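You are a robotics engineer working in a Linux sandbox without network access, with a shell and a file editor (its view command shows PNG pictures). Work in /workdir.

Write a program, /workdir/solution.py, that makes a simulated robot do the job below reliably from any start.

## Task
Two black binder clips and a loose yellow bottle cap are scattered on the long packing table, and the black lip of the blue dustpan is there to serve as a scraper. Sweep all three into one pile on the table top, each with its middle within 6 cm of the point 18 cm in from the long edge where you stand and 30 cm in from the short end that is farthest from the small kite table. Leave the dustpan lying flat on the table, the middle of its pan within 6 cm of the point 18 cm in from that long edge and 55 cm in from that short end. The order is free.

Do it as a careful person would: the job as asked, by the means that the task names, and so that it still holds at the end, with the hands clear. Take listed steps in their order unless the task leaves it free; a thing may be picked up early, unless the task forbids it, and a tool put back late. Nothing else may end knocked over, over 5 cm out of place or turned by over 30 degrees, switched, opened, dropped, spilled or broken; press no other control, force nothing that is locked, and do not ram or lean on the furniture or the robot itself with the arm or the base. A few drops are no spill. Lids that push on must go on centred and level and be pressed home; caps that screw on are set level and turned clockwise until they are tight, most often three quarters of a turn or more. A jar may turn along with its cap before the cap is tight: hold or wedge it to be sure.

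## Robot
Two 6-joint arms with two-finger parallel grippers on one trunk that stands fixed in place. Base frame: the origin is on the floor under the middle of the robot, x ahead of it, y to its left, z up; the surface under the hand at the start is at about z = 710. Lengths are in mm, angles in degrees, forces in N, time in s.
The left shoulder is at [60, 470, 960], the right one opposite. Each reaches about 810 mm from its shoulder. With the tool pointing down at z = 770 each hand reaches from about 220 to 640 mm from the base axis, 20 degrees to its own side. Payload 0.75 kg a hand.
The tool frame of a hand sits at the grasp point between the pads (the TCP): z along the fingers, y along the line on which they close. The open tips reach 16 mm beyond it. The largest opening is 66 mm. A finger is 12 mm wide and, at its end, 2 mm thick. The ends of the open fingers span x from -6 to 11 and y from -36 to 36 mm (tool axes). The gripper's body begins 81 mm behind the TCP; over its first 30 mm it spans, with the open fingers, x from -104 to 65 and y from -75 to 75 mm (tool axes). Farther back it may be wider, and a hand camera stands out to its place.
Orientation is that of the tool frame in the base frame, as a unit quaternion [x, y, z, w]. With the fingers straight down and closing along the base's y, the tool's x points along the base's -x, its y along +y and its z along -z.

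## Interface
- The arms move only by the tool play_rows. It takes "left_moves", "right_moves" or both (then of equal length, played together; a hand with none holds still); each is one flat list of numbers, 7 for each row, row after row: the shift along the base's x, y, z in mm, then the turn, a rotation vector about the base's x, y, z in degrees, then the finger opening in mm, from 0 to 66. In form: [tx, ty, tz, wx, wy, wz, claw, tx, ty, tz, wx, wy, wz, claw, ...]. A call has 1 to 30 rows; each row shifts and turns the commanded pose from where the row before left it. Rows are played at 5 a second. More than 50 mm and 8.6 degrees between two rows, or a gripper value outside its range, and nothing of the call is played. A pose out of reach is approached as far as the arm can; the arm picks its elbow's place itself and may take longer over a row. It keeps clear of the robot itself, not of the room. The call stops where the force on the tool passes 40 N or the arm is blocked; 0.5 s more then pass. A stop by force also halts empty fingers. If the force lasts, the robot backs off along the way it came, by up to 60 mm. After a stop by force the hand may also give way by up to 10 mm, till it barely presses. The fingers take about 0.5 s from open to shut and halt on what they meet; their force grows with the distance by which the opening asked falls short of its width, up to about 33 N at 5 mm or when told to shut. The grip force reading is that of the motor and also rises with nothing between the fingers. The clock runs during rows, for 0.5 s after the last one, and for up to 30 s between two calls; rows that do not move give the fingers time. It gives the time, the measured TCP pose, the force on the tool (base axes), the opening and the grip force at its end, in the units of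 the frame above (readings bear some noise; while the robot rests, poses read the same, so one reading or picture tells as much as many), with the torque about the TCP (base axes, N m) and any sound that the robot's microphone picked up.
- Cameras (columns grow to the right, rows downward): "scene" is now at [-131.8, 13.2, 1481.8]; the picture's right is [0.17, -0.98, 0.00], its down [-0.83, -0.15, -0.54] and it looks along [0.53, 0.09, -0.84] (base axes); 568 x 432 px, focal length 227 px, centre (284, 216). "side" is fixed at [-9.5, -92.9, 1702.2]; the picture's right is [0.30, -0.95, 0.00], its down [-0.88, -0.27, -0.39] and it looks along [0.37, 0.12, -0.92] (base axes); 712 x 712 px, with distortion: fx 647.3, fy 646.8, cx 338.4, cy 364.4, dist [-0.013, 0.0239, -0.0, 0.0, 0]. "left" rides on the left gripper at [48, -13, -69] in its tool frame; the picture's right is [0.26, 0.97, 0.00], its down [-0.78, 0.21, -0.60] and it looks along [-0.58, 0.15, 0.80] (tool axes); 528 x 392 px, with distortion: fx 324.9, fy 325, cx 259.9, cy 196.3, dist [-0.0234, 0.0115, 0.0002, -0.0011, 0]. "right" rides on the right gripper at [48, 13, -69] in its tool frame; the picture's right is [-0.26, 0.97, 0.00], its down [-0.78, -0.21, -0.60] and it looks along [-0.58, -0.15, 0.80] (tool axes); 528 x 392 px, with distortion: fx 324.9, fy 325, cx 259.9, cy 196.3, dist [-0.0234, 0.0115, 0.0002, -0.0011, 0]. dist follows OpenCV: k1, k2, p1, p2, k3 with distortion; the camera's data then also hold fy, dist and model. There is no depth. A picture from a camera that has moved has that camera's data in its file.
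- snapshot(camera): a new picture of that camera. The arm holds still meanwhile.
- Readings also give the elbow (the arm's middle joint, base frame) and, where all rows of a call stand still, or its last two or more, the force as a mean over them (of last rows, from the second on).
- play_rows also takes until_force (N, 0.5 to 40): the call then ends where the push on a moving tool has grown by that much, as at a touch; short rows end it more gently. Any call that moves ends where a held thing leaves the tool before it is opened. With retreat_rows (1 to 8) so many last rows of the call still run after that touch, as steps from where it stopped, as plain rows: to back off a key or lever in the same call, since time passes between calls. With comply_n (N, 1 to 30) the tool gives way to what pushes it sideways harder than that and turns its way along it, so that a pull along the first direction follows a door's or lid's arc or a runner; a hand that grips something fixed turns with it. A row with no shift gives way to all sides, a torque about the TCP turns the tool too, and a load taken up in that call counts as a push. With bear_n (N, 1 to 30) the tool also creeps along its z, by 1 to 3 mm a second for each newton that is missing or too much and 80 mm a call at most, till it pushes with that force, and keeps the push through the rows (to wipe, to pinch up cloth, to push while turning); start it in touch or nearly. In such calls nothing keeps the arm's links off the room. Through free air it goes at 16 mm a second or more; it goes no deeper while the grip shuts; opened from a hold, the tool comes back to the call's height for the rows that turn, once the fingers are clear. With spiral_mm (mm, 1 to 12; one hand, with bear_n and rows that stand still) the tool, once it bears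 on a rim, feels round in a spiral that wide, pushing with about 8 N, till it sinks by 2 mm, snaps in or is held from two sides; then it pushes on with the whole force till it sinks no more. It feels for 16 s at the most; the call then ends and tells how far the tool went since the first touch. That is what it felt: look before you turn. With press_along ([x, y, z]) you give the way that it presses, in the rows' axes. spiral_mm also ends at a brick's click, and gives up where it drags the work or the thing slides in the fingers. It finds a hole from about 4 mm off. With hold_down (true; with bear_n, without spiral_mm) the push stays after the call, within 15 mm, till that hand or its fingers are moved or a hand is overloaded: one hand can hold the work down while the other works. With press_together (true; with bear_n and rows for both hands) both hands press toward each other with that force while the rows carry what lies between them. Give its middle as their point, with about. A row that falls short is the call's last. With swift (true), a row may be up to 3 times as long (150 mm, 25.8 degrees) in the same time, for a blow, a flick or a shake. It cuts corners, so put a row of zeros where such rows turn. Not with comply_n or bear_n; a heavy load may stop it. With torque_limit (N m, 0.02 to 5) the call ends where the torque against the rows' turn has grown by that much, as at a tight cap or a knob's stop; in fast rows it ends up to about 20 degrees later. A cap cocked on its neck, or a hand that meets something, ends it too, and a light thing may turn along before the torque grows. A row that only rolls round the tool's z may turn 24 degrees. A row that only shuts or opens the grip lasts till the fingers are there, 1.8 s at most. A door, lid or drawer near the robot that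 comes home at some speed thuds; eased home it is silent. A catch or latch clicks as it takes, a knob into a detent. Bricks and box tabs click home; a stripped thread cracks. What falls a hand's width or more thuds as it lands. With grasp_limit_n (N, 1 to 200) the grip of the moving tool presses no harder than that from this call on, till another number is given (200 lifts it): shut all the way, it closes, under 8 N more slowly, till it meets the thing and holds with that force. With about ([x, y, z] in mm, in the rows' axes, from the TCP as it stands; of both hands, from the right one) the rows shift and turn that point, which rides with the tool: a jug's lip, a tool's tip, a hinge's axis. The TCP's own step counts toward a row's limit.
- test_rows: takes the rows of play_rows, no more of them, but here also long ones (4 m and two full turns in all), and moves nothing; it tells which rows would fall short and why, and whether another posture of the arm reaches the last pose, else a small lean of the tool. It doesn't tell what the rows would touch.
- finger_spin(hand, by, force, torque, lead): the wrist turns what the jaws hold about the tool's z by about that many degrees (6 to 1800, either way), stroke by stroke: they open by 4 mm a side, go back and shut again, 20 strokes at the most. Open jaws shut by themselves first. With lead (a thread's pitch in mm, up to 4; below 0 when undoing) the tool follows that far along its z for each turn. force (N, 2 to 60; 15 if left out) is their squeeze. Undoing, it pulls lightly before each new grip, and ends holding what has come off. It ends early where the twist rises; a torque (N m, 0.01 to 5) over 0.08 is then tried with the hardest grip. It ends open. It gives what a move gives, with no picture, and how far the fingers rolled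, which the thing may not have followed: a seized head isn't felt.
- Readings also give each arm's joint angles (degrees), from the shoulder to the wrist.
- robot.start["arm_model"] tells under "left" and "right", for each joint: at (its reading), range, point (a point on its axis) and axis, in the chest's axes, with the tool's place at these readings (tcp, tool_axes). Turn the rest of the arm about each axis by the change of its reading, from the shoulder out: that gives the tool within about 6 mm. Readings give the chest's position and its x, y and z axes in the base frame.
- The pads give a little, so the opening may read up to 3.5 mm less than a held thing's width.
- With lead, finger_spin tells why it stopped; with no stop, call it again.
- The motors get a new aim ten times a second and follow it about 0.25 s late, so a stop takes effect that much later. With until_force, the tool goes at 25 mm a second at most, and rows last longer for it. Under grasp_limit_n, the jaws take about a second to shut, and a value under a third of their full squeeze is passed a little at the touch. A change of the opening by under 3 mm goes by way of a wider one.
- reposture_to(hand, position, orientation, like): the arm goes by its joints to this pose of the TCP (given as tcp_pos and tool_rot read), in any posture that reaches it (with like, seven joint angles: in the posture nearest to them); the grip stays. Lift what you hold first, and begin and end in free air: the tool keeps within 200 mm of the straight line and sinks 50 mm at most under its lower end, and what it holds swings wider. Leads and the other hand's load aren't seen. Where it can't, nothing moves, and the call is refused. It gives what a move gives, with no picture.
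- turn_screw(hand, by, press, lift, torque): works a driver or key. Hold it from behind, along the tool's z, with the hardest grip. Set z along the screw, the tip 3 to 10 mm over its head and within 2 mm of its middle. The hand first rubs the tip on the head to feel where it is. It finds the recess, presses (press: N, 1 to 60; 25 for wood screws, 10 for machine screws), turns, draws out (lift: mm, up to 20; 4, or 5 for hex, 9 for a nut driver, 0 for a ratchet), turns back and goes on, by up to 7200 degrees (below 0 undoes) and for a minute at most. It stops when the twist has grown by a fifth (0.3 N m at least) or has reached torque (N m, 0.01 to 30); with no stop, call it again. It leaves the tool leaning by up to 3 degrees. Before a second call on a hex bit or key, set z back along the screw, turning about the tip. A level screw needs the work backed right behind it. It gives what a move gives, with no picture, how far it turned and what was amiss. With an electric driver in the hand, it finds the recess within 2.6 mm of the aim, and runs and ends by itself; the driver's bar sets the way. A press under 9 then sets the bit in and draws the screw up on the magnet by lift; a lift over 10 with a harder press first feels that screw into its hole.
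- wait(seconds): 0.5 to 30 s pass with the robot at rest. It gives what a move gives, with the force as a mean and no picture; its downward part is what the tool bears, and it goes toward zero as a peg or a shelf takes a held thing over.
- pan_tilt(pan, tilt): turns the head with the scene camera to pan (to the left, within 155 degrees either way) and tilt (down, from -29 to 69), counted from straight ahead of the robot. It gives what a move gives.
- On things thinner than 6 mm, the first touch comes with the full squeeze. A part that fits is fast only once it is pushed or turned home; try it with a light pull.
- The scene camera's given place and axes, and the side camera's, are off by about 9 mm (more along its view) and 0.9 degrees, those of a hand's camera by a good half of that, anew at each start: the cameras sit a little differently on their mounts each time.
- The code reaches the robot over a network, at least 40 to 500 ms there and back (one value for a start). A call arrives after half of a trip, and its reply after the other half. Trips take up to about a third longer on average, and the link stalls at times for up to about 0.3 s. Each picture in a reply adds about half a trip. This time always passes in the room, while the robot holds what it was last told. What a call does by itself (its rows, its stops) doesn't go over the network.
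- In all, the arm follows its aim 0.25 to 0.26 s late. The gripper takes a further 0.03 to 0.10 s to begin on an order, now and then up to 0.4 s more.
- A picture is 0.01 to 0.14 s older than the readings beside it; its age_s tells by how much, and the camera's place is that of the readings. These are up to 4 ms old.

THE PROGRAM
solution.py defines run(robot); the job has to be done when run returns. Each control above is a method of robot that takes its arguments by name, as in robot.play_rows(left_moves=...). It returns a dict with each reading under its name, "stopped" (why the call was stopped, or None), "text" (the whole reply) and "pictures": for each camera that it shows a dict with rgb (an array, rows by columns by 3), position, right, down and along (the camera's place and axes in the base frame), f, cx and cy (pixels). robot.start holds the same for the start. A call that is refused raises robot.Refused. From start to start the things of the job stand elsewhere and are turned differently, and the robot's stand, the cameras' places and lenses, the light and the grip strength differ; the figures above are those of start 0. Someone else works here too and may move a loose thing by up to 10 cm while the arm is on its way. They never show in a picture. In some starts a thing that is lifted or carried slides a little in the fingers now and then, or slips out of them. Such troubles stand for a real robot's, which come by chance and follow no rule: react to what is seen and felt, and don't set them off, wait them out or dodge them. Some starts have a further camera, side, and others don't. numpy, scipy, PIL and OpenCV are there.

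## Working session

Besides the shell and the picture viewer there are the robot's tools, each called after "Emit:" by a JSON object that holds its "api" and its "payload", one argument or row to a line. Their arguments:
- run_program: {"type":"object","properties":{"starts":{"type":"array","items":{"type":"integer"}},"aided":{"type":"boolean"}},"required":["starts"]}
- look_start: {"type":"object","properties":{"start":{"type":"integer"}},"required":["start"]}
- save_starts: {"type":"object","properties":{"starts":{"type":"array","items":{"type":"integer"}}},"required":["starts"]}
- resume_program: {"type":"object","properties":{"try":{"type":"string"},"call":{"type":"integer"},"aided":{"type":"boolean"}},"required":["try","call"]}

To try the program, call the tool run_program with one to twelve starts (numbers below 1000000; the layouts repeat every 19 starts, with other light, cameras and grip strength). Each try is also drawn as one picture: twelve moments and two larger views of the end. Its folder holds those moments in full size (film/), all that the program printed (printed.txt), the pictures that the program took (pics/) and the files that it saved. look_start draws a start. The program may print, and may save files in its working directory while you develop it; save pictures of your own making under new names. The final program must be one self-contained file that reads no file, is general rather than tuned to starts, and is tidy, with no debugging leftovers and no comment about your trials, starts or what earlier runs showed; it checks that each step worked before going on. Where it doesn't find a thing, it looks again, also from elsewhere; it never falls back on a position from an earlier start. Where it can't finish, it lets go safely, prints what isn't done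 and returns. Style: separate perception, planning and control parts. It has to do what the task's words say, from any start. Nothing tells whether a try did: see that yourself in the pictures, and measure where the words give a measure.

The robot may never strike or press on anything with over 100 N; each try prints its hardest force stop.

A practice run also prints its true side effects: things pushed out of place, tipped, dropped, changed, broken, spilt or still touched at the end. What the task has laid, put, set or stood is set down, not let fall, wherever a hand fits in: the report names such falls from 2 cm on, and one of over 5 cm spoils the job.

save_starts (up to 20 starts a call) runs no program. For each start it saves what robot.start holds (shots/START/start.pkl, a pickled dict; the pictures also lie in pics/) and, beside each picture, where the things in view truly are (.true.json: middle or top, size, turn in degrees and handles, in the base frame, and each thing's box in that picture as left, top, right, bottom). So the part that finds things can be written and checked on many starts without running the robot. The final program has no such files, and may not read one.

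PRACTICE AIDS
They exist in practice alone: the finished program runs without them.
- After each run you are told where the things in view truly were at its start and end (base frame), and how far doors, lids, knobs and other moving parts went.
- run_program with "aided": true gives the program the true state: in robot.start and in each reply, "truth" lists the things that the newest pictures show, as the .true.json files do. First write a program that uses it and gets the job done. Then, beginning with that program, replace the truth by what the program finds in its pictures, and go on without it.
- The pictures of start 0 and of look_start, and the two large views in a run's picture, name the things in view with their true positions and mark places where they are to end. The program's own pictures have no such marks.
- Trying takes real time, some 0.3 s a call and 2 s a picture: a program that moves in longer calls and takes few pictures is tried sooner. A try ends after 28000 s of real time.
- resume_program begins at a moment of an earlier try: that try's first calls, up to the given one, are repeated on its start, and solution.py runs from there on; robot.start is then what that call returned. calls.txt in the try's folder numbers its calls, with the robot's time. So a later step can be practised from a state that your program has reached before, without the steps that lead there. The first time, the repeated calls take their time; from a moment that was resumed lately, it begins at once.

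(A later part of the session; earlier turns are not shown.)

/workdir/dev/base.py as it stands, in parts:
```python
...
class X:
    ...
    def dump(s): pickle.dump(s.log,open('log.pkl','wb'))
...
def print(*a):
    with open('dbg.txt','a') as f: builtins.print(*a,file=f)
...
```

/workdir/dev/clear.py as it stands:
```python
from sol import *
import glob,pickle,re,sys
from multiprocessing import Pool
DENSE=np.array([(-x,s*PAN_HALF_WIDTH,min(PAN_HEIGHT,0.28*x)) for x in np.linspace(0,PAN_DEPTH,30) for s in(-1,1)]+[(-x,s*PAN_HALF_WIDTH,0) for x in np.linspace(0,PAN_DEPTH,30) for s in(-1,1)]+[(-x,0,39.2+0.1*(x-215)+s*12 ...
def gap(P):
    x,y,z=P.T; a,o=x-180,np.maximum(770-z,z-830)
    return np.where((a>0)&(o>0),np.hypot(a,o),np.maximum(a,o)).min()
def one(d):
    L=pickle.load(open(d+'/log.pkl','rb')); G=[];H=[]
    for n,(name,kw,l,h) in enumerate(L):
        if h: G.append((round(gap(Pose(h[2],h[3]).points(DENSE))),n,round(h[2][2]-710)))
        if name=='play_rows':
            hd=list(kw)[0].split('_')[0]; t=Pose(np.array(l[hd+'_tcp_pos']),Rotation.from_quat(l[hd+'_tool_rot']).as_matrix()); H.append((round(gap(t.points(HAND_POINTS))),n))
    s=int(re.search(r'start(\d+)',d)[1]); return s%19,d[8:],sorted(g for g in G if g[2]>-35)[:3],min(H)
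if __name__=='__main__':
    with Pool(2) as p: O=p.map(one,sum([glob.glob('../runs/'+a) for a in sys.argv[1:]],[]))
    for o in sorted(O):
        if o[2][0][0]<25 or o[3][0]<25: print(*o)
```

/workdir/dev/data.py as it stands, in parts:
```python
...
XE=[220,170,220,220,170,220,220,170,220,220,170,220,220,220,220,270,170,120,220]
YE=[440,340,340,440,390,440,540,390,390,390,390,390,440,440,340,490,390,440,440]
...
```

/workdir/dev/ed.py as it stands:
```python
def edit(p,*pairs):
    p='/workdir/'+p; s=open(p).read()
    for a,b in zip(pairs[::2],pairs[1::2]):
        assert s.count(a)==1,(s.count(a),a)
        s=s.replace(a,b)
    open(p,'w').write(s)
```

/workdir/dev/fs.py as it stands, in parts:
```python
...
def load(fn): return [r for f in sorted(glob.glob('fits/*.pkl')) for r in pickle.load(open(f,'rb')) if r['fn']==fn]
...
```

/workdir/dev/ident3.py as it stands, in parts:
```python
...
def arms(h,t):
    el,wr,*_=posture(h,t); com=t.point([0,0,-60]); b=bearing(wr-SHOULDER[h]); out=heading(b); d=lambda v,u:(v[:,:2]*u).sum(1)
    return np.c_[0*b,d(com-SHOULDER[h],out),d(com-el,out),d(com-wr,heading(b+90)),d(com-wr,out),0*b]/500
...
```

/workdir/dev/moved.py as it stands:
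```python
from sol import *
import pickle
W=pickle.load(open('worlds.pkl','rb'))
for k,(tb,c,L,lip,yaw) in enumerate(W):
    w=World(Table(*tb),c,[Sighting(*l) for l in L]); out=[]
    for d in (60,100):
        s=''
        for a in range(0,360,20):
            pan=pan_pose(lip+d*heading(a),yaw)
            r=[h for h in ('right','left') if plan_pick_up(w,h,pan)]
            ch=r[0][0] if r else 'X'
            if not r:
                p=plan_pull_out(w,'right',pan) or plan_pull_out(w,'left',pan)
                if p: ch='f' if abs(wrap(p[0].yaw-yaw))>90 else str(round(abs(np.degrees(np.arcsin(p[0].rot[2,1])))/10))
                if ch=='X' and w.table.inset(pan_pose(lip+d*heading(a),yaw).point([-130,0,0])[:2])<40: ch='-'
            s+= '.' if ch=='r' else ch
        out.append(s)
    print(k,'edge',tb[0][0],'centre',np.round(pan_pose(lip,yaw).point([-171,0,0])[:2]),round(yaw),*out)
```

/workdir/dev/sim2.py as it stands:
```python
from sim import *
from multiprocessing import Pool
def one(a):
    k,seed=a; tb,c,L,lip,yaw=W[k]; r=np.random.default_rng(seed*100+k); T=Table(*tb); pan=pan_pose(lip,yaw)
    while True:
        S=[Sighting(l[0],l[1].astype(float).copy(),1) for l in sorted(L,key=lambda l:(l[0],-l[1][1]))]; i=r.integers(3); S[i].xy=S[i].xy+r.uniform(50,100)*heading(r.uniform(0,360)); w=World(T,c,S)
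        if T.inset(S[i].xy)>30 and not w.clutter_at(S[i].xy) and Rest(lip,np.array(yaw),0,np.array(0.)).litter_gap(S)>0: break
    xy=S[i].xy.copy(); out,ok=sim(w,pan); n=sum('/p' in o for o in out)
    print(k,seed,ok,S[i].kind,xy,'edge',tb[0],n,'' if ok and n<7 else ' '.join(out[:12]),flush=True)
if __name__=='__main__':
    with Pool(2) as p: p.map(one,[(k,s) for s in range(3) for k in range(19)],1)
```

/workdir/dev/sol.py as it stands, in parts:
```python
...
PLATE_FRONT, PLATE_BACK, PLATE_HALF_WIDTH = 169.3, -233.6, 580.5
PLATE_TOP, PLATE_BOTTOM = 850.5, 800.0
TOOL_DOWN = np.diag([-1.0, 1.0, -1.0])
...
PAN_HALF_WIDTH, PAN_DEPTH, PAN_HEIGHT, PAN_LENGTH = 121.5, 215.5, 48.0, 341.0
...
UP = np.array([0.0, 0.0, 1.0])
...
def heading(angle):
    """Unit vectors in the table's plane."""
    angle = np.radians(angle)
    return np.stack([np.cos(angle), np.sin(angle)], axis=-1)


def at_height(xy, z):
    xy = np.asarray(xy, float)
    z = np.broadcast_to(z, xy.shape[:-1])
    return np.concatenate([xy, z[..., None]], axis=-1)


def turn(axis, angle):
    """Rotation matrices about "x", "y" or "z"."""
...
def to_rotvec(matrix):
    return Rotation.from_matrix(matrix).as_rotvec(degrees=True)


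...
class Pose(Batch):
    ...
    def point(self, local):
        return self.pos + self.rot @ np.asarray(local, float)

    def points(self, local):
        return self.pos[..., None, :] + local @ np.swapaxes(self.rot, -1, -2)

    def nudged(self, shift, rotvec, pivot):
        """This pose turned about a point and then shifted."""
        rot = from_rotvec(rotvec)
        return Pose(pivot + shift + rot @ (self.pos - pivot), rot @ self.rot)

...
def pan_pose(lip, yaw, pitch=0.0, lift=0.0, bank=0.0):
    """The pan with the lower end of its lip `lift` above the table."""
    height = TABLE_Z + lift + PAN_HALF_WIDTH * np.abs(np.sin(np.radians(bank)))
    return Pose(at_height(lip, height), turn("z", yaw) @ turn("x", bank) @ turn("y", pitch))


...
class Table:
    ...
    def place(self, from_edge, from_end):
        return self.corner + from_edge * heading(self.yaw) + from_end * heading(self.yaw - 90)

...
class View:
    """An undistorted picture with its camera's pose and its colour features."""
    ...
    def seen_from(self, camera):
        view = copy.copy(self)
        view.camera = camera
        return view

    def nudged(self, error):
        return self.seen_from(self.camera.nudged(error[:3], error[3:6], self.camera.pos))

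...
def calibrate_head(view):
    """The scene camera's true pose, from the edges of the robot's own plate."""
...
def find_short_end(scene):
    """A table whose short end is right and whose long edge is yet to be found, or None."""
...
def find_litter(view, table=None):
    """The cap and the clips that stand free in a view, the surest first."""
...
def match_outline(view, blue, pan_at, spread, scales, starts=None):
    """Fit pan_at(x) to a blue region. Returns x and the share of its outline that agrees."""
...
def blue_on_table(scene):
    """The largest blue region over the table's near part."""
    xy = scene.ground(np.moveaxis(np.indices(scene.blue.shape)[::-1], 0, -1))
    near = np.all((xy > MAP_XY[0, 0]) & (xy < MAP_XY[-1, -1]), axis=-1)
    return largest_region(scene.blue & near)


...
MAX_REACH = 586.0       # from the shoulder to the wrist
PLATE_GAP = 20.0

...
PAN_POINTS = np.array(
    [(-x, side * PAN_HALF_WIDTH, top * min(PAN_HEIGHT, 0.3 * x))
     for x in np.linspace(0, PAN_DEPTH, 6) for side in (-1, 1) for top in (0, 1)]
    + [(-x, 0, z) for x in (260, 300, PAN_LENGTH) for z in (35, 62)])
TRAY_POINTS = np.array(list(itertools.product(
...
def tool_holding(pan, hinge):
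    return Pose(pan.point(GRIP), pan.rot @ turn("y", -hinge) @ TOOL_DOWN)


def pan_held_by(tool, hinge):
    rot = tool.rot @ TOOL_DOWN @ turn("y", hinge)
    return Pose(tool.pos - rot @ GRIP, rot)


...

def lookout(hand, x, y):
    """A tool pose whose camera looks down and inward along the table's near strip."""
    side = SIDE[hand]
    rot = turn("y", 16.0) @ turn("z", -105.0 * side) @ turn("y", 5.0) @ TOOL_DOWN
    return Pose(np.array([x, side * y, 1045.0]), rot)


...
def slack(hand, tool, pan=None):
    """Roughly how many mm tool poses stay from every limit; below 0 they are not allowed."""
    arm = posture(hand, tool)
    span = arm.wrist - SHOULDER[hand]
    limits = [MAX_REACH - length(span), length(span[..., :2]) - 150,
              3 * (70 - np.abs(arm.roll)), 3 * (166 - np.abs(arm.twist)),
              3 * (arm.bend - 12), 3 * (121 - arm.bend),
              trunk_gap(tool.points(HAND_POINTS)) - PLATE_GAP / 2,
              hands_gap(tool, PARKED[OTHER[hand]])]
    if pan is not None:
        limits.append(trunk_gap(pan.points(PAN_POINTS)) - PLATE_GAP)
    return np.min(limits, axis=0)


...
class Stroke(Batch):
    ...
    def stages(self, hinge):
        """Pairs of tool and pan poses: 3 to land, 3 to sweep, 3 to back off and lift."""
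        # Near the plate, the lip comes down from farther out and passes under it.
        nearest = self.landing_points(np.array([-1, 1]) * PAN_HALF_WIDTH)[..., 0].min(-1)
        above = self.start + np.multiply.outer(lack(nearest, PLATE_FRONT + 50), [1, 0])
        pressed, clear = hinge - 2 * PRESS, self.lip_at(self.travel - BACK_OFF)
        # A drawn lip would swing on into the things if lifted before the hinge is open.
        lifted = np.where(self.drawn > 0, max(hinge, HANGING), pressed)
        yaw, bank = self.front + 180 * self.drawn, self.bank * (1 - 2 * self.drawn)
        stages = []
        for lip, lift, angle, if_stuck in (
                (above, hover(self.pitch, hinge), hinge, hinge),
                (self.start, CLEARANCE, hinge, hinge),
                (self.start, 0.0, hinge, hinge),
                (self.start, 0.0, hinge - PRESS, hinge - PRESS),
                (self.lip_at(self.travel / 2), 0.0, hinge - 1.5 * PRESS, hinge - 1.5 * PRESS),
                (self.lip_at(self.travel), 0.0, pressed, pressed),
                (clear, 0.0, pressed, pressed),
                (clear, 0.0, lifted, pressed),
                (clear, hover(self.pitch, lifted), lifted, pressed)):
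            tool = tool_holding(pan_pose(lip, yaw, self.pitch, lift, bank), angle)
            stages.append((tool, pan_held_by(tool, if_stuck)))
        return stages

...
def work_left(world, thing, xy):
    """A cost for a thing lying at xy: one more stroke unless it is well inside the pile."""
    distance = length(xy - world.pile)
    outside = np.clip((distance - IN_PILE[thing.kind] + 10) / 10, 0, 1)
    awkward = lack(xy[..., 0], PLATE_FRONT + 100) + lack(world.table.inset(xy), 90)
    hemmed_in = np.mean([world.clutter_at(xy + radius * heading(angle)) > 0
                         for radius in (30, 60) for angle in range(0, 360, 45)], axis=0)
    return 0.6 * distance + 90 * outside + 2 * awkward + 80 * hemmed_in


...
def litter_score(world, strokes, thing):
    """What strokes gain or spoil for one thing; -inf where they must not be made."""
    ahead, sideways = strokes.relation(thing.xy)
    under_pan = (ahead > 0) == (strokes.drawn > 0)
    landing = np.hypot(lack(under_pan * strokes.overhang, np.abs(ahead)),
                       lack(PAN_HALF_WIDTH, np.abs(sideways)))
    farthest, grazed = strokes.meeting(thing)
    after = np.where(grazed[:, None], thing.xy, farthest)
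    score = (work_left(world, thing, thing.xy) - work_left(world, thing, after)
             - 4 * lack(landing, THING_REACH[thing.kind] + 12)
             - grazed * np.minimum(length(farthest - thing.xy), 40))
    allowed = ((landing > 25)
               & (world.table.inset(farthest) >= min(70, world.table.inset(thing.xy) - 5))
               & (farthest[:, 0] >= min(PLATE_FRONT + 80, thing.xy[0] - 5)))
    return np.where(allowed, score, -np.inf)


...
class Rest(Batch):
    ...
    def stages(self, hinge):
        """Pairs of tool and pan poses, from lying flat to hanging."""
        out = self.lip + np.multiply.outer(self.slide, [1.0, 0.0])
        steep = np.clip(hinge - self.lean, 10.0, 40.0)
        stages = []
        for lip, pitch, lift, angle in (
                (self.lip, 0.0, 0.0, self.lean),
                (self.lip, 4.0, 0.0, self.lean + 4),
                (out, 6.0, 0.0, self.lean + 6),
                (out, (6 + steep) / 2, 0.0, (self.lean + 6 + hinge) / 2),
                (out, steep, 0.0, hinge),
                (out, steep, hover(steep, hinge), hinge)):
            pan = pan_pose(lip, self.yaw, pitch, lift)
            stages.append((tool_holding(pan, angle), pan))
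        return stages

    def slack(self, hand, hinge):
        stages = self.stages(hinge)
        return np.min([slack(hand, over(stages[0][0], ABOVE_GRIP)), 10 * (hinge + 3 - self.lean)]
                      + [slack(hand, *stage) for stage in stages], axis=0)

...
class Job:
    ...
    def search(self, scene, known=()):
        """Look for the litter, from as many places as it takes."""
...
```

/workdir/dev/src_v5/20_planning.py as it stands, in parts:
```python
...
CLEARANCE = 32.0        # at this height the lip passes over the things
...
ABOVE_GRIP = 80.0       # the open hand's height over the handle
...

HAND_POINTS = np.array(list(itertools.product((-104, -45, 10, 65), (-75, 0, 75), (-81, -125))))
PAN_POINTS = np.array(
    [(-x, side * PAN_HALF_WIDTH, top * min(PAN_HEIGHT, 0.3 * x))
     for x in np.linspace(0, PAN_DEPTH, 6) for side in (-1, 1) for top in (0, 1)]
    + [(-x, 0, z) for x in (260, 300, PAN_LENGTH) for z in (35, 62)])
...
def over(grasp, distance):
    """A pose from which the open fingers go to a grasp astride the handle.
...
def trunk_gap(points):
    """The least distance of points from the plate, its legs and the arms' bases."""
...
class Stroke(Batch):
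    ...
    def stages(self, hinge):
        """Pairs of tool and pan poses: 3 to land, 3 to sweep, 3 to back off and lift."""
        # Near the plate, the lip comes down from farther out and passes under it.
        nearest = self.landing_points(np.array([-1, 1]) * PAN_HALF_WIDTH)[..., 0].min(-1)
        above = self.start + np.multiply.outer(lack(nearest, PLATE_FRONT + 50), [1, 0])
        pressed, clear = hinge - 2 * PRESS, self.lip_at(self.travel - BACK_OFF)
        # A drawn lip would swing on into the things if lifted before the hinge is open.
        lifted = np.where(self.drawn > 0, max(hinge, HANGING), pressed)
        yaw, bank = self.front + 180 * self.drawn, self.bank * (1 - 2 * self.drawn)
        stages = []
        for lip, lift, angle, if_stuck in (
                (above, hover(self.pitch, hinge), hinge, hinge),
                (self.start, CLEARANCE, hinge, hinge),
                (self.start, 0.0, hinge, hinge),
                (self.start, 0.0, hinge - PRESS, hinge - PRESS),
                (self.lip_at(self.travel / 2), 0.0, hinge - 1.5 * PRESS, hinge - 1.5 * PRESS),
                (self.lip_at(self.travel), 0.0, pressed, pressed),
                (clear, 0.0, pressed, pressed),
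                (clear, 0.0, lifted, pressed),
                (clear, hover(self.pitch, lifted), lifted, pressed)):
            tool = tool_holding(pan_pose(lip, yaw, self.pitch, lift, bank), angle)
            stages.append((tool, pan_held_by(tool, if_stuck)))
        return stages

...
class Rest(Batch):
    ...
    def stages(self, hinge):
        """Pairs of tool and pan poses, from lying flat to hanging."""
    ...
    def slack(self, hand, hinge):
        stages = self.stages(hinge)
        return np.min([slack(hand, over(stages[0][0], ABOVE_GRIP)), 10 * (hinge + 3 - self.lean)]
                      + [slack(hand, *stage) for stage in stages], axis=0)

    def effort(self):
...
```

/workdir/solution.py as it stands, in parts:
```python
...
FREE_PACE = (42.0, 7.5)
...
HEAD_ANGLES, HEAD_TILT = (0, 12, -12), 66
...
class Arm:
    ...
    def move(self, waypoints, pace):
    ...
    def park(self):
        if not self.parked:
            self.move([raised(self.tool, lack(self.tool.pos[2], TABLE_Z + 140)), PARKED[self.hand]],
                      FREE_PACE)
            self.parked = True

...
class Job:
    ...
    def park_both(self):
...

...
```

```bash
cd /workdir/dev && python - <<'E'
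s=open('clear.py').read()
s=s.replace("""        if h: G.append((round(gap(Pose(h[2],h[3]).points(DENSE))),n,round(h[2][2]-710)))
""","""        if h:
            if L[n-1][3] and abs(L[n-1][3][1]-h[1]-7)<8 and abs(L[n-1][3][1]-h[1])>1e-6 and L[n-1][0]=='snapshot' and [x[0] for x in L[n:n+6]]==['play_rows']*6 and L[n+5][3]: extra=7
            else: extra=0
            t=tool_holding(Pose(h[2],h[3]),h[1]); a=h[1]+extra
            while pan_held_by(t,a).points(DENSE)[:,2].min()<709 and a>-30 and pan_held_by(t,a).rot[2,0]<0: a-=0.5
            p=pan_held_by(t,a); G.append((round(gap(p.points(DENSE))),n,round(p.pos[2]-710)))
""").replace("<25 or o[3][0]<25","<14 or o[3][0]<20")
open('clear.py','w').write(s)
E
python clear.py '020*' '022*' '023*' '024*'; python sim.py > simA.txt; cut -c1-230 simA.txt; python moved.py > movedA.txt; python sim2.py > sim2A.txt; grep -c True sim2A.txt; grep False sim2A.txt | cut -c1-120
```

```text
0 020_start5700 [(0, 54, 53), (15, 42, 56), (20, 43, 10)] (44, 10)
0 022_start7600 [(13, 62, 54), (21, 63, 12), (34, 14, 0)] (45, 10)
0 022_start9500 [(4, 54, 50), (11, 42, 50), (16, 43, 10)] (45, 10)
1 023_start9501 [(-14, 84, 48), (0, 35, 54), (3, 85, 11)] (13, 68)
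1 024_start190001 [(-21, 81, 50), (-2, 82, 9), (5, 35, 52)] (13, 68)
3 020_start5703 [(-1, 63, 53), (28, 64, 12), (31, 15, 1)] (16, 40)
3 022_start7603 [(-2, 63, 53), (30, 13, 0), (30, 14, -1)] (15, 40)
3 023_start9503 [(1, 63, 52), (28, 64, 14), (31, 54, 0)] (64, 85)
4 020_start5704 [(-1, 71, 51), (4, 17, 110), (22, 112, 11)] (39, 169)
4 023_start9504 [(-1, 62, 56), (23, 17, 81), (27, 63, 16)] (64, 95)
4 024_start190004 [(-14, 49, 53), (3, 50, 15), (14, 17, 89)] (64, 71)
5 023_start9505 [(2, 42, 50), (2, 54, 53), (13, 43, 10)] (59, 78)
6 020_start5706 [(-7, 53, 53), (-2, 65, 55), (13, 54, 12)] (41, 11)
6 022_start7606 [(-5, 41, 54), (1, 63, 52), (11, 55, 1)] (41, 11)
6 023_start9506 [(-7, 54, 54), (-1, 66, 52), (13, 55, 11)] (42, 10)
6 024_start190006 [(-5, 53, 53), (-3, 65, 53), (13, 54, 11)] (16, 29)
7 020_start5707 [(4, 50, 55), (17, 13, -1), (18, 14, 1)] (53, 11)
7 022_start7607 [(3, 50, 53), (15, 13, 1), (16, 14, 1)] (53, 11)
7 023_start9507 [(-7, 50, 49), (11, 51, 15), (19, 13, 1)] (23, 72)
8 020_start5708 [(13, 194, 0), (13, 226, 51), (17, 61, 48)] (56, 52)
9 020_start5709 [(-8, 50, 49), (-3, 61, 52), (14, 51, 10)] (52, 74)
9 023_start9509 [(-9, 49, 49), (-5, 60, 53), (13, 50, 9)] (53, 73)
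9 024_start190009 [(-8, 50, 47), (-7, 61, 58), (9, 51, 7)] (54, 74)
10 020_start5710 [(1, 50, 53), (18, 66, 65), (22, 64, 1)] (58, 72)
10 022_start7610 [(4, 56, 50), (18, 113, 63), (24, 111, 0)] (40, 99)
10 023_start9510 [(0, 51, 54), (18, 67, 65), (24, 65, 1)] (59, 73)
12 020_start5712 [(6, 49, 52), (19, 13, 1), (19, 14, -1)] (52, 13)
12 022_start7612 [(0, 49, 54), (18, 13, 0), (18, 14, -1)] (54, 11)
12 023_start9512 [(1, 49, 53), (16, 13, 0), (16, 14, -1)] (56, 11)
13 023_start9513 [(-10, 44, 51), (3, 45, 9), (4, 56, 54)] (51, 79)
14 020_start5714 [(13, 64, 54), (29, 23, 0), (30, 75, 62)] (57, 48)
14 024_start9514 [(11, 62, 55), (20, 61, 79), (34, 32, 10)] (53, 88)
16 022_start9516 [(-9, 65, 51), (-5, 41, 54), (8, 66, 16)] (49, 13)
16 024_start190016 [(-11, 45, 53), (-4, 88, 52), (12, 14, 0)] (41, 35)
17 022_start9517 [(-15, 78, 58), (-2, 79, 15), (15, 14, 1)] (54, 12)
17 024_start190017 [(-17, 87, 58), (-1, 88, 13), (13, 23, -1)] (44, 21)
18 020_start5718 [(-3, 64, 49), (3, 42, 56), (9, 65, 10)] (69, 75)
18 022_start7618 [(-3, 64, 50), (4, 42, 57), (10, 65, 9)] (69, 79)
18 024_start9518 [(-6, 65, 50), (4, 42, 56), (9, 66, 9)] (62, 103)
0 True 1.7s R(l8 s0) lay[  0. -32.] y-90 l0 s0 L(l24 s0) v0 drag1:-82/p39/sc177/T0 v0 drag0:47/p39/sc150/T0 v0 drag02:119/p39/sc156/T0 v0 lay[0. 0.] y-60 l16 s0
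1 True 13.1s R(l8 s0) push2:142/p55/sc146/T0 drag02:-6/p39/sc1/T0 v0 push0:94/p47/sc146/T0 lay[64. 64.] y-45 l8 s0 L(l24 s0) v0 hub drag1:-10/p39/sc196/T0 v0 hub lay[0. 0.] y-75 l24 s0
2 True 8.6s R(l8 s35) drag2:142k21/p39/sc150/T0 v0 push0:60/p55/sc124/T0 v0 lay[ 0. 32.] y-60 l8 s0 L(l24 s0) v0 drag1:-55k-11/p55/sc105/T0 v0 hub lay[ 0. 24.] y-60 l24 s0
3 True 6.5s R(l8 s0) push02:118/p31/sc177/T0 lay[ 32. -32.] y-75 l0 s0 L(l24 s0) drag0:31/p39/sc172/T0 v0 drag1:-97/p47/sc161/T0 v0 lay[0. 0.] y-60 l16 s0
4 True 5.8s R(l-8 s70) push2:125k-21/p31/sc165/T0 lay[0. 0.] y-90 l8 s0 L(l24 s0) drag0:53/p31/sc136/T0 v0 Bpush1:-102/p47/sc-11/T36 push1:-138k-11/p47/sc90/T0 lay[0. 0.] y-75 l24 s35
5 True 7.6s R(l8 s0) lay[0. 0.] y-90 l-8 s0 L(l24 s0) v1 drag1:-75/p47/sc175/T4 v0 drag0:53/p39/sc152/T0 v0 Bdrag2:177/p39/sc35/T88 v0 lay[0. 0.] y-60 l16 s0
6 True 1.5s R(l8 s0) lay[  0. -96.] y-60 l0 s0 L(l16 s0) v0 drag2:132k-21/p31/sc186/T0 v0 drag0:53/p39/sc152/T0 v0 drag1:-56/p39/sc151/T0 v0 lay[0. 0.] y-60 l8 s0
7 True 5.7s R(l8 s35) drag2:160k21/p39/sc105/T0 v0 lay[0. 0.] y-90 l8 s0 L(l24 s0) drag0:53/p31/sc136/T0 v0 Bdrag1:-104/p55/sc80/T86 v0 lay[0. 0.] y-75 l24 s35
8 True 8.4s R(l8 s0) drag02:-145/p31/sc-29/T0 v0 push02:96/p39/sc223/T0 lay[0. 0.] y-60 l8 s0 L(l24 s0) drag01:-78k11/p55/sc238/T0 v0 hub drag0:18/p47/sc127/T0 v0 lay[0. 0.] y-60 l24 s0
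9 True 6.6s R(l8 s0) push02:124/p47/sc158/T0 hub lay[0. 0.] y-75 l8 s0 L(l24 s0) hub drag1:-39k21/p47/sc275/T0 v1 drag0:37/p39/sc168/T0 v0 lay[0. 0.] y-60 l24 s0
10 True 5.0s R(l8 s35) push02:140/p55/sc123/T0 hub lay[0. 0.] y-90 l8 s0 L(l24 s0) drag0:59/p31/sc140/T0 v0 push1:-106k-11/p47/sc103/T0 lay[0. 0.] y-75 l24 s35
11 True 5.1s R(l8 s0) drag2:142k21/p39/sc109/T0 v0 lay[ 0. 32.] y-60 l8 s0 L(l24 s0) v0 drag1:-100k11/p47/sc173/T0 v0 drag0:53/p39/sc150/T0 v0 lay[0. 0.] y-60 l24 s0
12 True 3.6s R(l8 s35) Bdrag2:-155/p31/sc-84/T42 v0 push02:92/p39/sc247/T0 lay[0. 0.] y-60 l0 s0 L(l16 s0) drag1:-91/p39/sc153/T0 v0 drag0:6/p39/sc126/T0 v0 lay[0. 0.] y-60 l16 s0
13 True 7.8s R(l8 s35) drag2:-147/p31/sc-8/T0 v0 push02:103/p31/sc176/T0 lay[  0. -32.] y-60 l8 s0 L(l24 s0) drag1:-71/p47/sc197/T0 v0 drag0:17/p39/sc152/T0 v0 lay[0. 0.] y-60 l16 s0
14 True 6.8s R(l0 s0) drag02:138/p47/sc158/T0 v0 push0:55/p55/sc112/T0 v0 lay[ 0. 32.] y-60 l8 s0 L(l24 s0) v0 drag1:-68/p55/sc179/T32 v0 hub lay[ 0. 24.] y-60 l24 s0
15 True 5.1s R(l8 s0) push02:60/p31/sc132/T0 v0 lay[-0.  0.] y-15 l8 s0 L(l24 s0) v0 drag01:-21k11/p47/sc202/T0 v0 drag2:146/p39/sc145/T0 v0 lay[0. 0.] y-60 l16 s0
16 True 12.5s R(l8 s35) lay[0. 0.] y-90 l8 s0 L(l24 s0) v0 Bdrag1:-70/p47/sc187/T22 v0 drag0:53/p31/sc136/T0 v0 push2:-116/p47/sc-81/T105 hub Bdrag2:165/p39/sc94/T0 v0 lay[0. 0.] y-75 l24 s35
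17 True 11.0s R(l8 s35) push02:129k11/p47/sc127/T0 hub lay[64. -0.] y-105 l-8 s0 L(l24 s0) drag0:45/p31/sc212/T0 v0 Bdrag1:-96/p39/sc94/T60 v0 lay[ 0. -0.] y-105 l24 s70
18 True 9.2s R(l0 s0) hub lay[  0. -32.] y-90 l0 s0 L(l24 s0) v0 drag0:53/p39/sc156/T0 v0 drag1:-51/p55/sc147/T17 v0 drag2:136/p39/sc145/T7 v0 lay[0. 0.] y-60 l16 s0
56
17 1 False cap [174.  -5.] edge [120. 440.] 2 R(l8 s35) push2:127/p31/sc156/T6 lay[64. -0.] y-105 l-8 s0 L(l24 s0) Bdrag
```

```bash
cd /workdir/dev && python - <<'E'
s=open('clear.py').read()
i=s.index("            if L[n-1][3] and"); j=s.index("            t=tool_holding")
s=s[:i]+"""            extra=7*any(L[m-1][0]=='snapshot' and L[m-1][3] is not None and [x[0] for x in L[m:m+7]]==['play_rows']*6+['snapshot'] and L[m+6][3] is not None for m in (n,n-1))
"""+s[j:]
open('clear.py','w').write(s)
E
python clear.py '020*' '022*' '023*' '024*'
```

```text
1 023_start9501 [(3, 84, 31), (3, 85, 11), (27, 35, 33)] (13, 68)
1 024_start190001 [(-3, 81, 33), (-2, 82, 9), (21, 94, 1)] (13, 68)
3 020_start5703 [(20, 63, 33), (28, 64, 12), (31, 15, 1)] (16, 40)
3 022_start7603 [(18, 63, 32), (30, 13, 0), (30, 14, -1)] (15, 40)
4 020_start5704 [(4, 17, 110), (22, 112, 11), (23, 71, 34)] (39, 169)
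4 024_start190004 [(-1, 49, 33), (3, 50, 15), (14, 17, 89)] (64, 71)
5 023_start9505 [(13, 43, 10), (14, 42, 33), (20, 54, 33)] (59, 78)
6 020_start5706 [(5, 53, 33), (13, 54, 12), (14, 65, 34)] (41, 11)
6 022_start7606 [(9, 41, 33), (11, 55, 1), (13, 42, 10)] (41, 11)
6 023_start9506 [(4, 54, 33), (13, 55, 11), (15, 66, 32)] (42, 10)
6 024_start190006 [(7, 53, 32), (13, 54, 11), (14, 65, 33)] (16, 29)
7 023_start9507 [(6, 50, 26), (11, 51, 15), (19, 13, 1)] (23, 72)
8 020_start5708 [(13, 194, 0), (21, 226, 28), (23, 227, 21)] (56, 52)
9 020_start5709 [(13, 50, 32), (14, 51, 10), (17, 61, 32)] (52, 74)
9 023_start9509 [(12, 49, 32), (13, 50, 9), (16, 60, 32)] (53, 73)
9 024_start190009 [(9, 51, 7), (12, 61, 37), (13, 50, 33)] (54, 74)
13 023_start9513 [(1, 44, 34), (3, 45, 9), (21, 70, 1)] (51, 79)
16 022_start9516 [(4, 65, 30), (8, 66, 16), (10, 57, 1)] (49, 13)
16 024_start190016 [(7, 45, 33), (12, 14, 0), (12, 37, 0)] (41, 35)
17 022_start9517 [(-2, 78, 35), (-2, 79, 15), (15, 14, 1)] (54, 12)
17 024_start190017 [(-3, 87, 35), (-1, 88, 13), (13, 23, -1)] (44, 21)
18 020_start5718 [(9, 65, 10), (10, 64, 32), (21, 42, 35)] (69, 75)
18 022_start7618 [(8, 64, 33), (10, 65, 9), (23, 42, 37)] (69, 79)
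18 024_start9518 [(6, 65, 33), (9, 66, 9), (22, 42, 36)] (62, 103)
```

```bash
cd /workdir/dev && cat > cal2.py <<'E'
import sol,glob,pickle,re
from sol import *
from data import XE,YE
np.set_printoptions(suppress=True,precision=2,linewidth=200)
PAN={0:(370,-261,4),1:(405,-322,-88),2:(316,-332,86),3:(333,-236,-86),4:(322,-336,-179),5:(393,-301,88),6:(365,-252,0),7:(313,-286,-93),8:(401,-320,-3),9:(339,-379,87),10:(332,-244,-93),11:(410,-368,90),12:(314,-385,91),13:(328,-326,89),14:(402,-348,2),15:(439,-210,1),16:(309,-394,90),17:(310,-318,90),18:(403,-266,-177)}
V=[]
for d in glob.glob('../runs/02[234]*'):
    L=pickle.load(open(d+'/log.pkl','rb')); V.append((int(re.search(r'start(\d+)',d)[1])%19,View([l for l in L if l[0]=='snapshot'][0][2]['pictures']['scene'])))
for c in ((169.3,-233.6,580.5,850.5),(180,-237,600,830),(180,-240,600,830),(179,-237,600,830)):
    sol.PLATE_FRONT,sol.PLATE_BACK,sol.PLATE_HALF_WIDTH,sol.PLATE_TOP=c; E=[]
    for k,v in V:
        cam=calibrate_head(v); w=v.seen_from(cam); t=find_short_end(w); cap=[s.xy for s in find_litter(w,t) if s.kind=='cap'] or [[np.nan]*2]
        b=blue_on_table(w); p0=pan_pose(np.array(PAN[k][:2])+171*heading(PAN[k][2]),PAN[k][2]); x,_=match_outline(w,b,lambda x:p0.nudged(at_height(x[:2],0.),x[2]*UP,p0.point([-171,0,0])),[20,20,10],(2,.7))
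        E.append(np.r_[cam.pos-v.camera.pos,to_rotvec(cam.rot@v.camera.rot.T),np.array(cap[0])-[XE[k]+100,YE[k]-410],t.yaw,t.place(400,0)[1]-YE[k],x])
    print(c,'\n mean',np.nanmean(E,0),'\n sd  ',np.nanstd(E,0))
E
python cal2.py
```

```text
(169.3, -233.6, 580.5, 850.5) 
 mean [ 1.26 -1.2  -7.61 -0.03  0.02  0.02  2.14 -0.92  0.25 -0.87 -0.55  1.86 -0.16] 
 sd   [6.69 4.77 9.66 0.41 0.45 0.47 0.61 0.79 0.12 1.04 1.33 1.62 0.35]
(180, -237, 600, 830) 
 mean [-0.75 -1.79 -7.66 -0.01 -0.14  0.01  2.96 -1.16  0.33 -0.3   0.35  1.05 -0.2 ] 
 sd   [ 6.85  4.99 10.05  0.41  0.48  0.47  0.79  0.97  0.12  1.27  1.6   1.58  0.38]
(180, -240, 600, 830) 
 mean [-7.23 -6.43 -7.02  0.23 -0.46 -0.02  2.8  -2.64  0.48  0.86 -0.34 -1.85 -0.35] 
 sd   [8.95 7.75 9.82 0.48 0.77 0.46 3.79 4.45 0.38 5.3  6.08 3.6  0.54]
(179, -237, 600, 830) 
 mean [ 1.41 -0.59 -7.52 -0.06  0.07  0.02  1.43 -0.69  0.23 -0.98 -1.14  2.15 -0.13] 
 sd   [ 6.89  5.06 10.01  0.41  0.44  0.47  0.54  0.61  0.13  0.93  1.37  1.44  0.34]
```

```bash
cd /workdir && cat dev/ed.py && python - <<'E'
import sys; sys.path.insert(0,'dev')
from ed import edit
edit('src/00_head.py',"169.3, -233.6, 580.5","179.0, -237.0, 600.0","850.5, 800.0","830.0, 770.0")
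edit('src/20_planning.py',"PLATE_GAP = 20.0","PLATE_GAP = 10.0",
"""    [(-x, side * PAN_HALF_WIDTH, top * min(PAN_HEIGHT, 0.3 * x))
     for x in np.linspace(0, PAN_DEPTH, 6) for side in (-1, 1) for top in (0, 1)]
""","""    [(-x, side * PAN_HALF_WIDTH, top * min(PAN_HEIGHT, 0.28 * x))
     for x in (0, 16, 32, 48, 64, 80, 100, 130, 170, PAN_DEPTH)
     for side in (-1, 1) for top in (0, 1)]
""","(260, 300, PAN_LENGTH)","(260, 290, 315, PAN_LENGTH)",
"PLATE_GAP / 2","PLATE_GAP","PLATE_FRONT + 50","PLATE_FRONT + 45","PLATE_FRONT + 100","PLATE_FRONT + 95","PLATE_FRONT + 80","PLATE_FRONT + 75",
"(self.lip, 4.0, 0.0, self.lean + 4)","(self.lip, 1.5, 0.0, self.lean + 1.5)",
"def lookout(hand, x, y):","def lookout(hand, x, y, z=1045.0, inward=16.0):",'turn("y", 16.0) @','turn("y", inward) @',"side * y, 1045.0]","side * y, z]")
E
dev/build.sh dev; cd dev; python - <<'E'
from sol import *
np.set_printoptions(suppress=True,precision=0)
for x,y,z,i in [(470,260,1045,16),(480,300,940,24),(480,330,920,28),(500,360,920,24),(460,330,900,28),(440,330,880,28),(490,400,930,28)]:
    p=lookout('left',x,y,z,i); c=p.point([48,-13,-69]); print(x,y,z,i,'slack',round(slack('left',p)),'cam',c,'rim',round(179-60*(c[0]-179)/(c[2]-770)),'angle',round(np.degrees(np.arctan2(c[0]-120,c[2]-710))))
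E
python sim.py > simB.txt; cut -c1-260 simB.txt;
```

```text
def edit(p,*pairs):
    p='/workdir/'+p; s=open(p).read()
    for a,b in zip(pairs[::2],pairs[1::2]):
        assert s.count(a)==1,(s.count(a),a)
        s=s.replace(a,b)
    open(p,'w').write(s)
470 260 1045 16 slack 2 cam [ 488.  304. 1116.] rim 125 angle 42
480 300 940 24 slack 30 cam [ 508.  344. 1007.] rim 96 angle 53
480 330 920 28 slack 35 cam [513. 374. 985.] rim 86 angle 55
500 360 920 24 slack 35 cam [528. 404. 987.] rim 83 angle 56
460 330 900 28 slack 59 cam [493. 374. 965.] rim 83 angle 56
440 330 880 28 slack 81 cam [473. 374. 945.] rim 78 angle 56
490 400 930 28 slack 39 cam [523. 444. 995.] rim 87 angle 55
0 True 1.9s R(l8 s0) lay[  0. -32.] y-90 l0 s0 L(l24 s0) v0 drag1:-85k11/p47/sc173/T4 v0 drag0:47/p39/sc148/T0 v0 drag02:119/p39/sc156/T0 v0 lay[0. 0.] y-60 l16 s0
1 True 7.3s R(l8 s0) push2:142/p55/sc146/T0 drag02:-6/p39/sc9/T0 v0 push0:94/p47/sc146/T0 drag1:-78/p31/sc-14/T10 v0 hub drag1:4/p55/sc158/T0 v0 lay[0. 0.] y-180 l8 s0
2 True 7.7s R(l8 s0) drag2:145k11/p39/sc154/T0 v0 push0:60/p55/sc129/T0 v0 lay[ 0. 32.] y-60 l8 s0 L(l24 s0) v0 push1:-72k21/p55/sc108/T0 v0 lay[ 0. 24.] y-60 l24 s0
3 True 5.2s R(l8 s0) push02:118/p31/sc177/T0 lay[ 32. -32.] y-75 l0 s0 L(l24 s0) drag0:24/p39/sc169/T0 v0 drag1:-97/p47/sc161/T0 v0 lay[0. 0.] y-60 l16 s0
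4 True 9.4s R(l-8 s70) push2:125k-21/p31/sc165/T0 lay[0. 0.] y-90 l8 s0 L(l24 s0) drag0:60/p31/sc136/T0 v0 Bpush1:-102/p47/sc-11/T36 push1:-138k-11/p47/sc90/T0 lay[0. 0.] y-75 l24 s0
5 True 7.7s R(l8 s0) lay[0. 0.] y-90 l-8 s0 L(l24 s0) v1 drag1:-75/p47/sc175/T4 v0 drag0:53/p39/sc150/T0 v0 Bdrag2:177/p39/sc35/T88 v0 lay[0. 0.] y-60 l16 s0
6 True 1.6s R(l8 s0) lay[  0. -96.] y-60 l0 s0 L(l16 s0) v0 drag2:132k-21/p31/sc186/T0 v0 drag0:53/p39/sc150/T0 v0 drag1:-56/p39/sc147/T15 v0 lay[0. 0.] y-60 l8 s0
7 True 9.6s R(l8 s35) drag2:160k21/p39/sc105/T0 v0 lay[0. 0.] y-90 l8 s0 L(l24 s0) drag0:60/p31/sc136/T0 v0 Bdrag1:-104/p55/sc80/T86 v0 lay[0. 0.] y-75 l24 s0
8 True 11.0s R(l8 s0) drag02:-145/p31/sc-29/T0 v0 push02:96/p39/sc223/T0 lay[0. 0.] y-60 l8 s0 L(l24 s0) drag01:-78k11/p55/sc238/T0 v0 hub drag0:18/p47/sc127/T0 v0 lay[0. 0.] y-60 l24 s0
9 True 6.3s R(l8 s0) push02:124/p47/sc158/T0 hub lay[0. 0.] y-75 l8 s0 L(l24 s0) hub Bdrag1:-36k11/p47/sc259/T0 v0 drag0:37/p39/sc158/T0 v0 lay[0. 0.] y-60 l24 s0
10 True 8.6s R(l8 s35) push02:140/p55/sc122/T0 hub lay[0. 0.] y-90 l8 s0 L(l24 s0) drag0:59/p31/sc139/T0 v0 push1:-103k-21/p47/sc97/T0 lay[0. 0.] y-75 l24 s0
11 True 7.2s R(l8 s0) push0:60/p47/sc131/T0 v0 drag2:142k21/p39/sc108/T0 v0 lay[0. 0.] y-60 l8 s0 L(l24 s0) drag1:-100k11/p47/sc173/T0 v0 lay[0. 0.] y-60 l24 s0
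12 True 3.6s R(l8 s0) Bdrag2:-155/p31/sc-84/T42 v0 push02:92/p39/sc247/T0 lay[0. 0.] y-60 l0 s0 L(l16 s0) drag1:-91/p39/sc153/T0 v0 drag0:6/p39/sc126/T0 v0 lay[0. 0.] y-60 l16 s0
13 True 10.3s R(l8 s0) drag2:-147/p31/sc-8/T0 v0 push02:103/p31/sc176/T0 lay[  0. -32.] y-60 l8 s0 L(l24 s0) drag1:-71/p47/sc191/T0 v0 drag0:17/p39/sc152/T0 v0 lay[0. 0.] y-60 l16 s0
14 True 7.0s R(l0 s0) drag02:138/p47/sc158/T0 v0 push0:55/p55/sc121/T0 v0 lay[ 0. 32.] y-60 l8 s0 L(l24 s0) v0 drag1:-68/p55/sc178/T32 v0 hub lay[ 0. 24.] y-60 l24 s0
15 True 5.3s R(l8 s0) push02:60/p31/sc132/T0 v0 lay[-0.  0.] y-15 l8 s0 L(l24 s0) v0 drag01:-21k11/p47/sc202/T0 v0 drag2:146/p39/sc145/T0 v0 lay[0. 0.] y-60 l16 s0
16 False 0.0s NOPICK [ 308. -392.] 89
17 False 26.1s R(l8 s35) push02:129k11/p47/sc123/T0 hub lay[64. -0.] y-105 l-8 s0 L(l24 s0) Bdrag1:-97k-11/p47/sc101/T42 v0 lay[64. -0.] y-105 l24 s0 R(l-8 s0) lay[64. -0.] y-105 l-8 s0 L(l24 s0) lay[64. -0.] y-105 l24 s0 R(l-8 s0) lay[64. -0.] y-105 l-8 s0 L(
18 True 9.5s R(l0 s0) hub lay[  0. -32.] y-90 l0 s0 L(l24 s0) v0 drag0:53/p39/sc154/T0 v0 drag1:-51/p55/sc147/T17 v0 drag2:136/p39/sc145/T7 v0 lay[0. 0.] y-60 l16 s0
```

```bash
cd /workdir && python - <<'E'
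import sys; sys.path.insert(0,'dev')
from ed import edit
edit('src/20_planning.py',
"(self.start, CLEARANCE, hinge, hinge)","((above + self.start) / 2, CLEARANCE, hinge, hinge)",
"(self.lip, 1.5, 0.0, self.lean + 1.5)","(out, 1.5, 0.0, self.lean + 1.5)",
"""        stages = self.stages(hinge)
        return np.min([slack(hand, over(stages[0][0], ABOVE_GRIP)), 10 * (hinge + 3 - self.lean)]
                      + [slack(hand, *stage) for stage in stages], axis=0)
""","""        (grasp, flat), *stages = self.stages(hinge)
        return np.min([slack(hand, grasp), slack(hand, over(grasp, ABOVE_GRIP)),
                       2 * trunk_gap(flat.points(PAN_POINTS)), 10 * (hinge + 3 - self.lean)]
                      + [slack(hand, *stage) for stage in stages], axis=0)
""")
E
dev/build.sh dev; cd dev; python sim.py > simB.txt; cut -c1-260 simB.txt; python moved.py > movedB.txt; diff movedA.txt movedB.txt | grep '^[<>]' | sort -k2,2n -s;  python sim2.py > sim2B.txt; grep -c True sim2B.txt; grep False sim2B.txt | cut -c1-160
```

```text
0 True 1.5s R(l8 s35) lay[  0. -32.] y-90 l0 s0 L(l24 s0) v0 drag1:-82/p39/sc177/T0 v0 drag0:47/p39/sc150/T0 v0 drag02:119/p39/sc156/T0 v0 lay[0. 0.] y-60 l16 s0
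1 True 11.5s R(l8 s0) push2:142/p55/sc146/T0 drag02:-6/p39/sc9/T0 v0 push0:94/p47/sc146/T0 lay[64. 64.] y-45 l8 s0 L(l24 s0) v0 hub drag1:-10/p39/sc205/T0 v0 hub lay[0. 0.] y-75 l24 s0
2 True 7.8s R(l8 s35) drag2:145k11/p39/sc154/T0 v0 push0:60/p55/sc129/T0 v0 lay[ 0. 32.] y-60 l8 s0 L(l24 s0) v0 push1:-72k21/p55/sc108/T0 v0 lay[ 0. 24.] y-60 l24 s0
3 True 5.5s R(l8 s35) push02:118/p31/sc177/T0 lay[ 32. -32.] y-75 l0 s0 L(l24 s0) drag0:31/p39/sc172/T0 v0 drag1:-97/p47/sc161/T0 v0 lay[0. 0.] y-60 l16 s0
4 True 5.6s R(l-8 s70) push2:125k-21/p31/sc165/T0 lay[0. 0.] y-90 l8 s0 L(l24 s0) drag0:60/p31/sc144/T0 v0 Bpush1:-102/p47/sc-11/T36 push1:-138k-11/p47/sc90/T0 lay[0. 0.] y-75 l24 s35
5 True 7.5s R(l8 s0) lay[0. 0.] y-90 l-8 s0 L(l24 s0) v1 drag1:-75/p47/sc175/T4 v0 drag0:53/p39/sc152/T0 v0 Bdrag2:177/p39/sc35/T88 v0 lay[0. 0.] y-60 l16 s0
6 True 1.7s R(l8 s35) lay[  0. -96.] y-60 l0 s0 L(l16 s0) v0 drag2:132k-21/p31/sc186/T0 v0 drag0:53/p39/sc152/T0 v0 drag1:-56/p39/sc150/T0 v0 lay[0. 0.] y-60 l8 s0
7 True 6.3s R(l8 s35) drag2:160k21/p39/sc105/T0 v0 lay[0. 0.] y-90 l8 s0 L(l24 s0) drag0:60/p31/sc144/T0 v0 Bdrag1:-104/p55/sc80/T86 v0 lay[0. 0.] y-75 l24 s35
8 True 9.5s R(l8 s0) drag02:-145/p31/sc-29/T0 v0 push02:96/p39/sc223/T0 lay[0. 0.] y-60 l8 s0 L(l24 s0) drag01:-78k11/p55/sc238/T0 v0 hub drag0:18/p47/sc127/T0 v0 lay[0. 0.] y-60 l24 s0
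9 True 7.3s R(l8 s0) push02:124/p47/sc158/T0 hub lay[0. 0.] y-75 l8 s0 L(l24 s0) hub drag1:-39k21/p47/sc287/T0 v0 drag0:37/p39/sc165/T0 v0 lay[0. 0.] y-60 l24 s0
10 True 5.4s R(l8 s35) push02:140/p55/sc122/T0 hub lay[0. 0.] y-90 l8 s0 L(l24 s0) drag0:59/p31/sc149/T0 v0 push1:-103k-21/p47/sc97/T0 lay[0. 0.] y-75 l24 s35
11 True 7.2s R(l8 s0) push0:60/p47/sc131/T0 v0 drag2:142k21/p39/sc108/T0 v0 lay[0. 0.] y-60 l8 s0 L(l24 s0) drag1:-100k11/p47/sc173/T0 v0 lay[0. 0.] y-60 l24 s0
12 True 3.5s R(l8 s35) Bdrag2:-155/p31/sc-84/T42 v0 push02:92/p39/sc247/T0 lay[0. 0.] y-60 l0 s0 L(l16 s0) drag1:-91/p39/sc153/T0 v0 drag0:6/p39/sc126/T0 v0 lay[0. 0.] y-60 l16 s0
13 True 8.1s R(l8 s35) drag2:-147/p31/sc-8/T0 v0 push02:103/p31/sc176/T0 lay[  0. -32.] y-60 l8 s0 L(l24 s0) drag1:-71/p47/sc195/T0 v0 drag0:17/p39/sc152/T0 v0 lay[0. 0.] y-60 l16 s0
14 True 6.8s R(l0 s0) drag02:138/p47/sc158/T0 v0 push0:55/p55/sc121/T0 v0 lay[ 0. 32.] y-60 l8 s0 L(l24 s0) v0 drag1:-68/p55/sc179/T32 v0 hub lay[ 0. 24.] y-60 l24 s0
15 True 5.2s R(l8 s0) push02:60/p31/sc132/T0 v0 lay[-0.  0.] y-15 l8 s0 L(l24 s0) v0 drag01:-21k11/p47/sc202/T0 v0 drag2:146/p39/sc145/T0 v0 lay[0. 0.] y-60 l16 s0
16 True 10.0s R(l8 s35) lay[0. 0.] y-90 l8 s0 L(l24 s0) v0 Bdrag1:-70/p47/sc196/T22 v0 drag0:60/p31/sc144/T0 v0 push2:-96/p39/sc-55/T74 Bdrag2:158/p39/sc108/T0 v0 lay[0. 0.] y-75 l24 s35
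17 True 10.4s R(l8 s35) push02:129k11/p47/sc123/T0 hub lay[64. -0.] y-105 l-8 s0 L(l24 s0) drag0:59k-11/p31/sc215/T0 v0 Bdrag1:-97k-11/p47/sc101/T42 v0 lay[ 0. -0.] y-105 l24 s70
18 True 8.7s R(l0 s0) hub lay[  0. -32.] y-90 l0 s0 L(l24 s0) v0 drag0:53/p39/sc156/T0 v0 drag1:-51/p55/sc147/T17 v0 drag2:136/p39/sc145/T7 v0 lay[0. 0.] y-60 l16 s0
< 0 edge 220.0 centre [ 368. -259.] 4 ......0000000..... .....0012f2100....
> 0 edge 220.0 centre [ 368. -259.] 4 ......0010100..... ......0000000.....
< 2 edge 220.0 centre [ 316. -333.] 86 ........121....... .......23432......
> 2 edge 220.0 centre [ 316. -333.] 86 ........222....... ......1222221.....
< 3 edge 220.0 centre [ 333. -232.] -86 .................. .......12321......
> 3 edge 220.0 centre [ 333. -232.] -86 .................. .......22222......
< 4 edge 170.0 centre [ 321. -333.] -180 ......0000011..... ......00011111111.
> 4 edge 170.0 centre [ 321. -333.] -180 .......00001.1.... ......00001111111.
< 6 edge 220.0 centre [ 362. -250.] 0 .....000000000.... .....000fff000....
> 6 edge 220.0 centre [ 362. -250.] 0 ......0000000..... .....000000000....
< 7 edge 170.0 centre [ 313. -282.] -93 ........111....... .......23432......
> 7 edge 170.0 centre [ 313. -282.] -93 ........121....... .......22222......
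< 8 edge 220.0 centre [ 399. -318.] -3 .......00000...... ......0000000.....
> 8 edge 220.0 centre [ 399. -318.] -3 ........000....... .......00000......
< 9 edge 220.0 centre [ 338. -379.] 86 .................. ........222.......
> 9 edge 220.0 centre [ 338. -379.] 86 .................. .......12221......
< 12 edge 220.0 centre [ 314. -384.] 90 .................. .......23332......
> 12 edge 220.0 centre [ 314. -384.] 90 ........111....... .......22222......
< 13 edge 220.0 centre [ 329. -325.] 89 .................. .......12321......
> 13 edge 220.0 centre [ 329. -325.] 89 .................. .......22222......
< 14 edge 220.0 centre [ 402. -345.] 3 ........000....... ......0000000.....
> 14 edge 220.0 centre [ 402. -345.] 3 ........000....... .......00000......
< 16 edge 170.0 centre [ 308. -392.] 90 ........121....... .......33433......
> 16 edge 170.0 centre [ 308. -392.] 90 .......12221...... ......1222221.....
< 17 edge 120.0 centre [ 309. -318.] 90 ........111....... .......23432......
> 17 edge 120.0 centre [ 309. -318.] 90 .......12221...... ......1222221.....
< 18 edge 220.0 centre [ 402. -264.] -177 .................. .........0........
> 18 edge 220.0 centre [ 402. -264.] -177 .................. ..................
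56
17 1 False cap [174.  -5.] edge [120. 440.] 2 R(l8 s35) push2:127/p31/sc156/T6 lay[64. -0.] y-105 l-8 s0 L(l24 s0) Bdrag1:-97k-11/p47/sc101/T42 v0 lay[64. -0.] 
```

```bash
cd /workdir && python - <<'E'
import sys; sys.path.insert(0,'dev')
from ed import edit
edit('src/20_planning.py',
"HAND_POINTS = np.array(list(itertools.product((-104, -45, 10, 65), (-75, 0, 75), (-81, -125))))",
"HAND_POINTS = np.array(list(itertools.product((-104, -45, 10, 68), (-75, 0, 75), (-58, -90, -125))))")
E
dev/build.sh; cat >> solution.py <<'E'

import pickle
def run(robot):
    job=Job(robot); job.park_both(); rig=job.rig; out={}
    rig.readings=robot.pan_tilt(pan=0,tilt=HEAD_TILT)
    snap=lambda c: robot.snapshot(camera=c)['pictures'][c]
    out['scene']=snap('scene'); out['left_park']=snap('left'); out['right_park']=snap('right')
    for hand,poses in (('left',[(480,330,920,28),(500,380,930,22),(440,330,890,26)]),('right',[(480,300,930,26)])):
        arm=rig.arms[hand]
        for k,p in enumerate(poses):
            arm.move([lookout(hand,*p)],FREE_PACE); out['%s_%d'%(hand,k)]=snap(hand)
        arm.park()
    pickle.dump(out,open('low.pkl','wb'))
E
```

```text
(no output)
```

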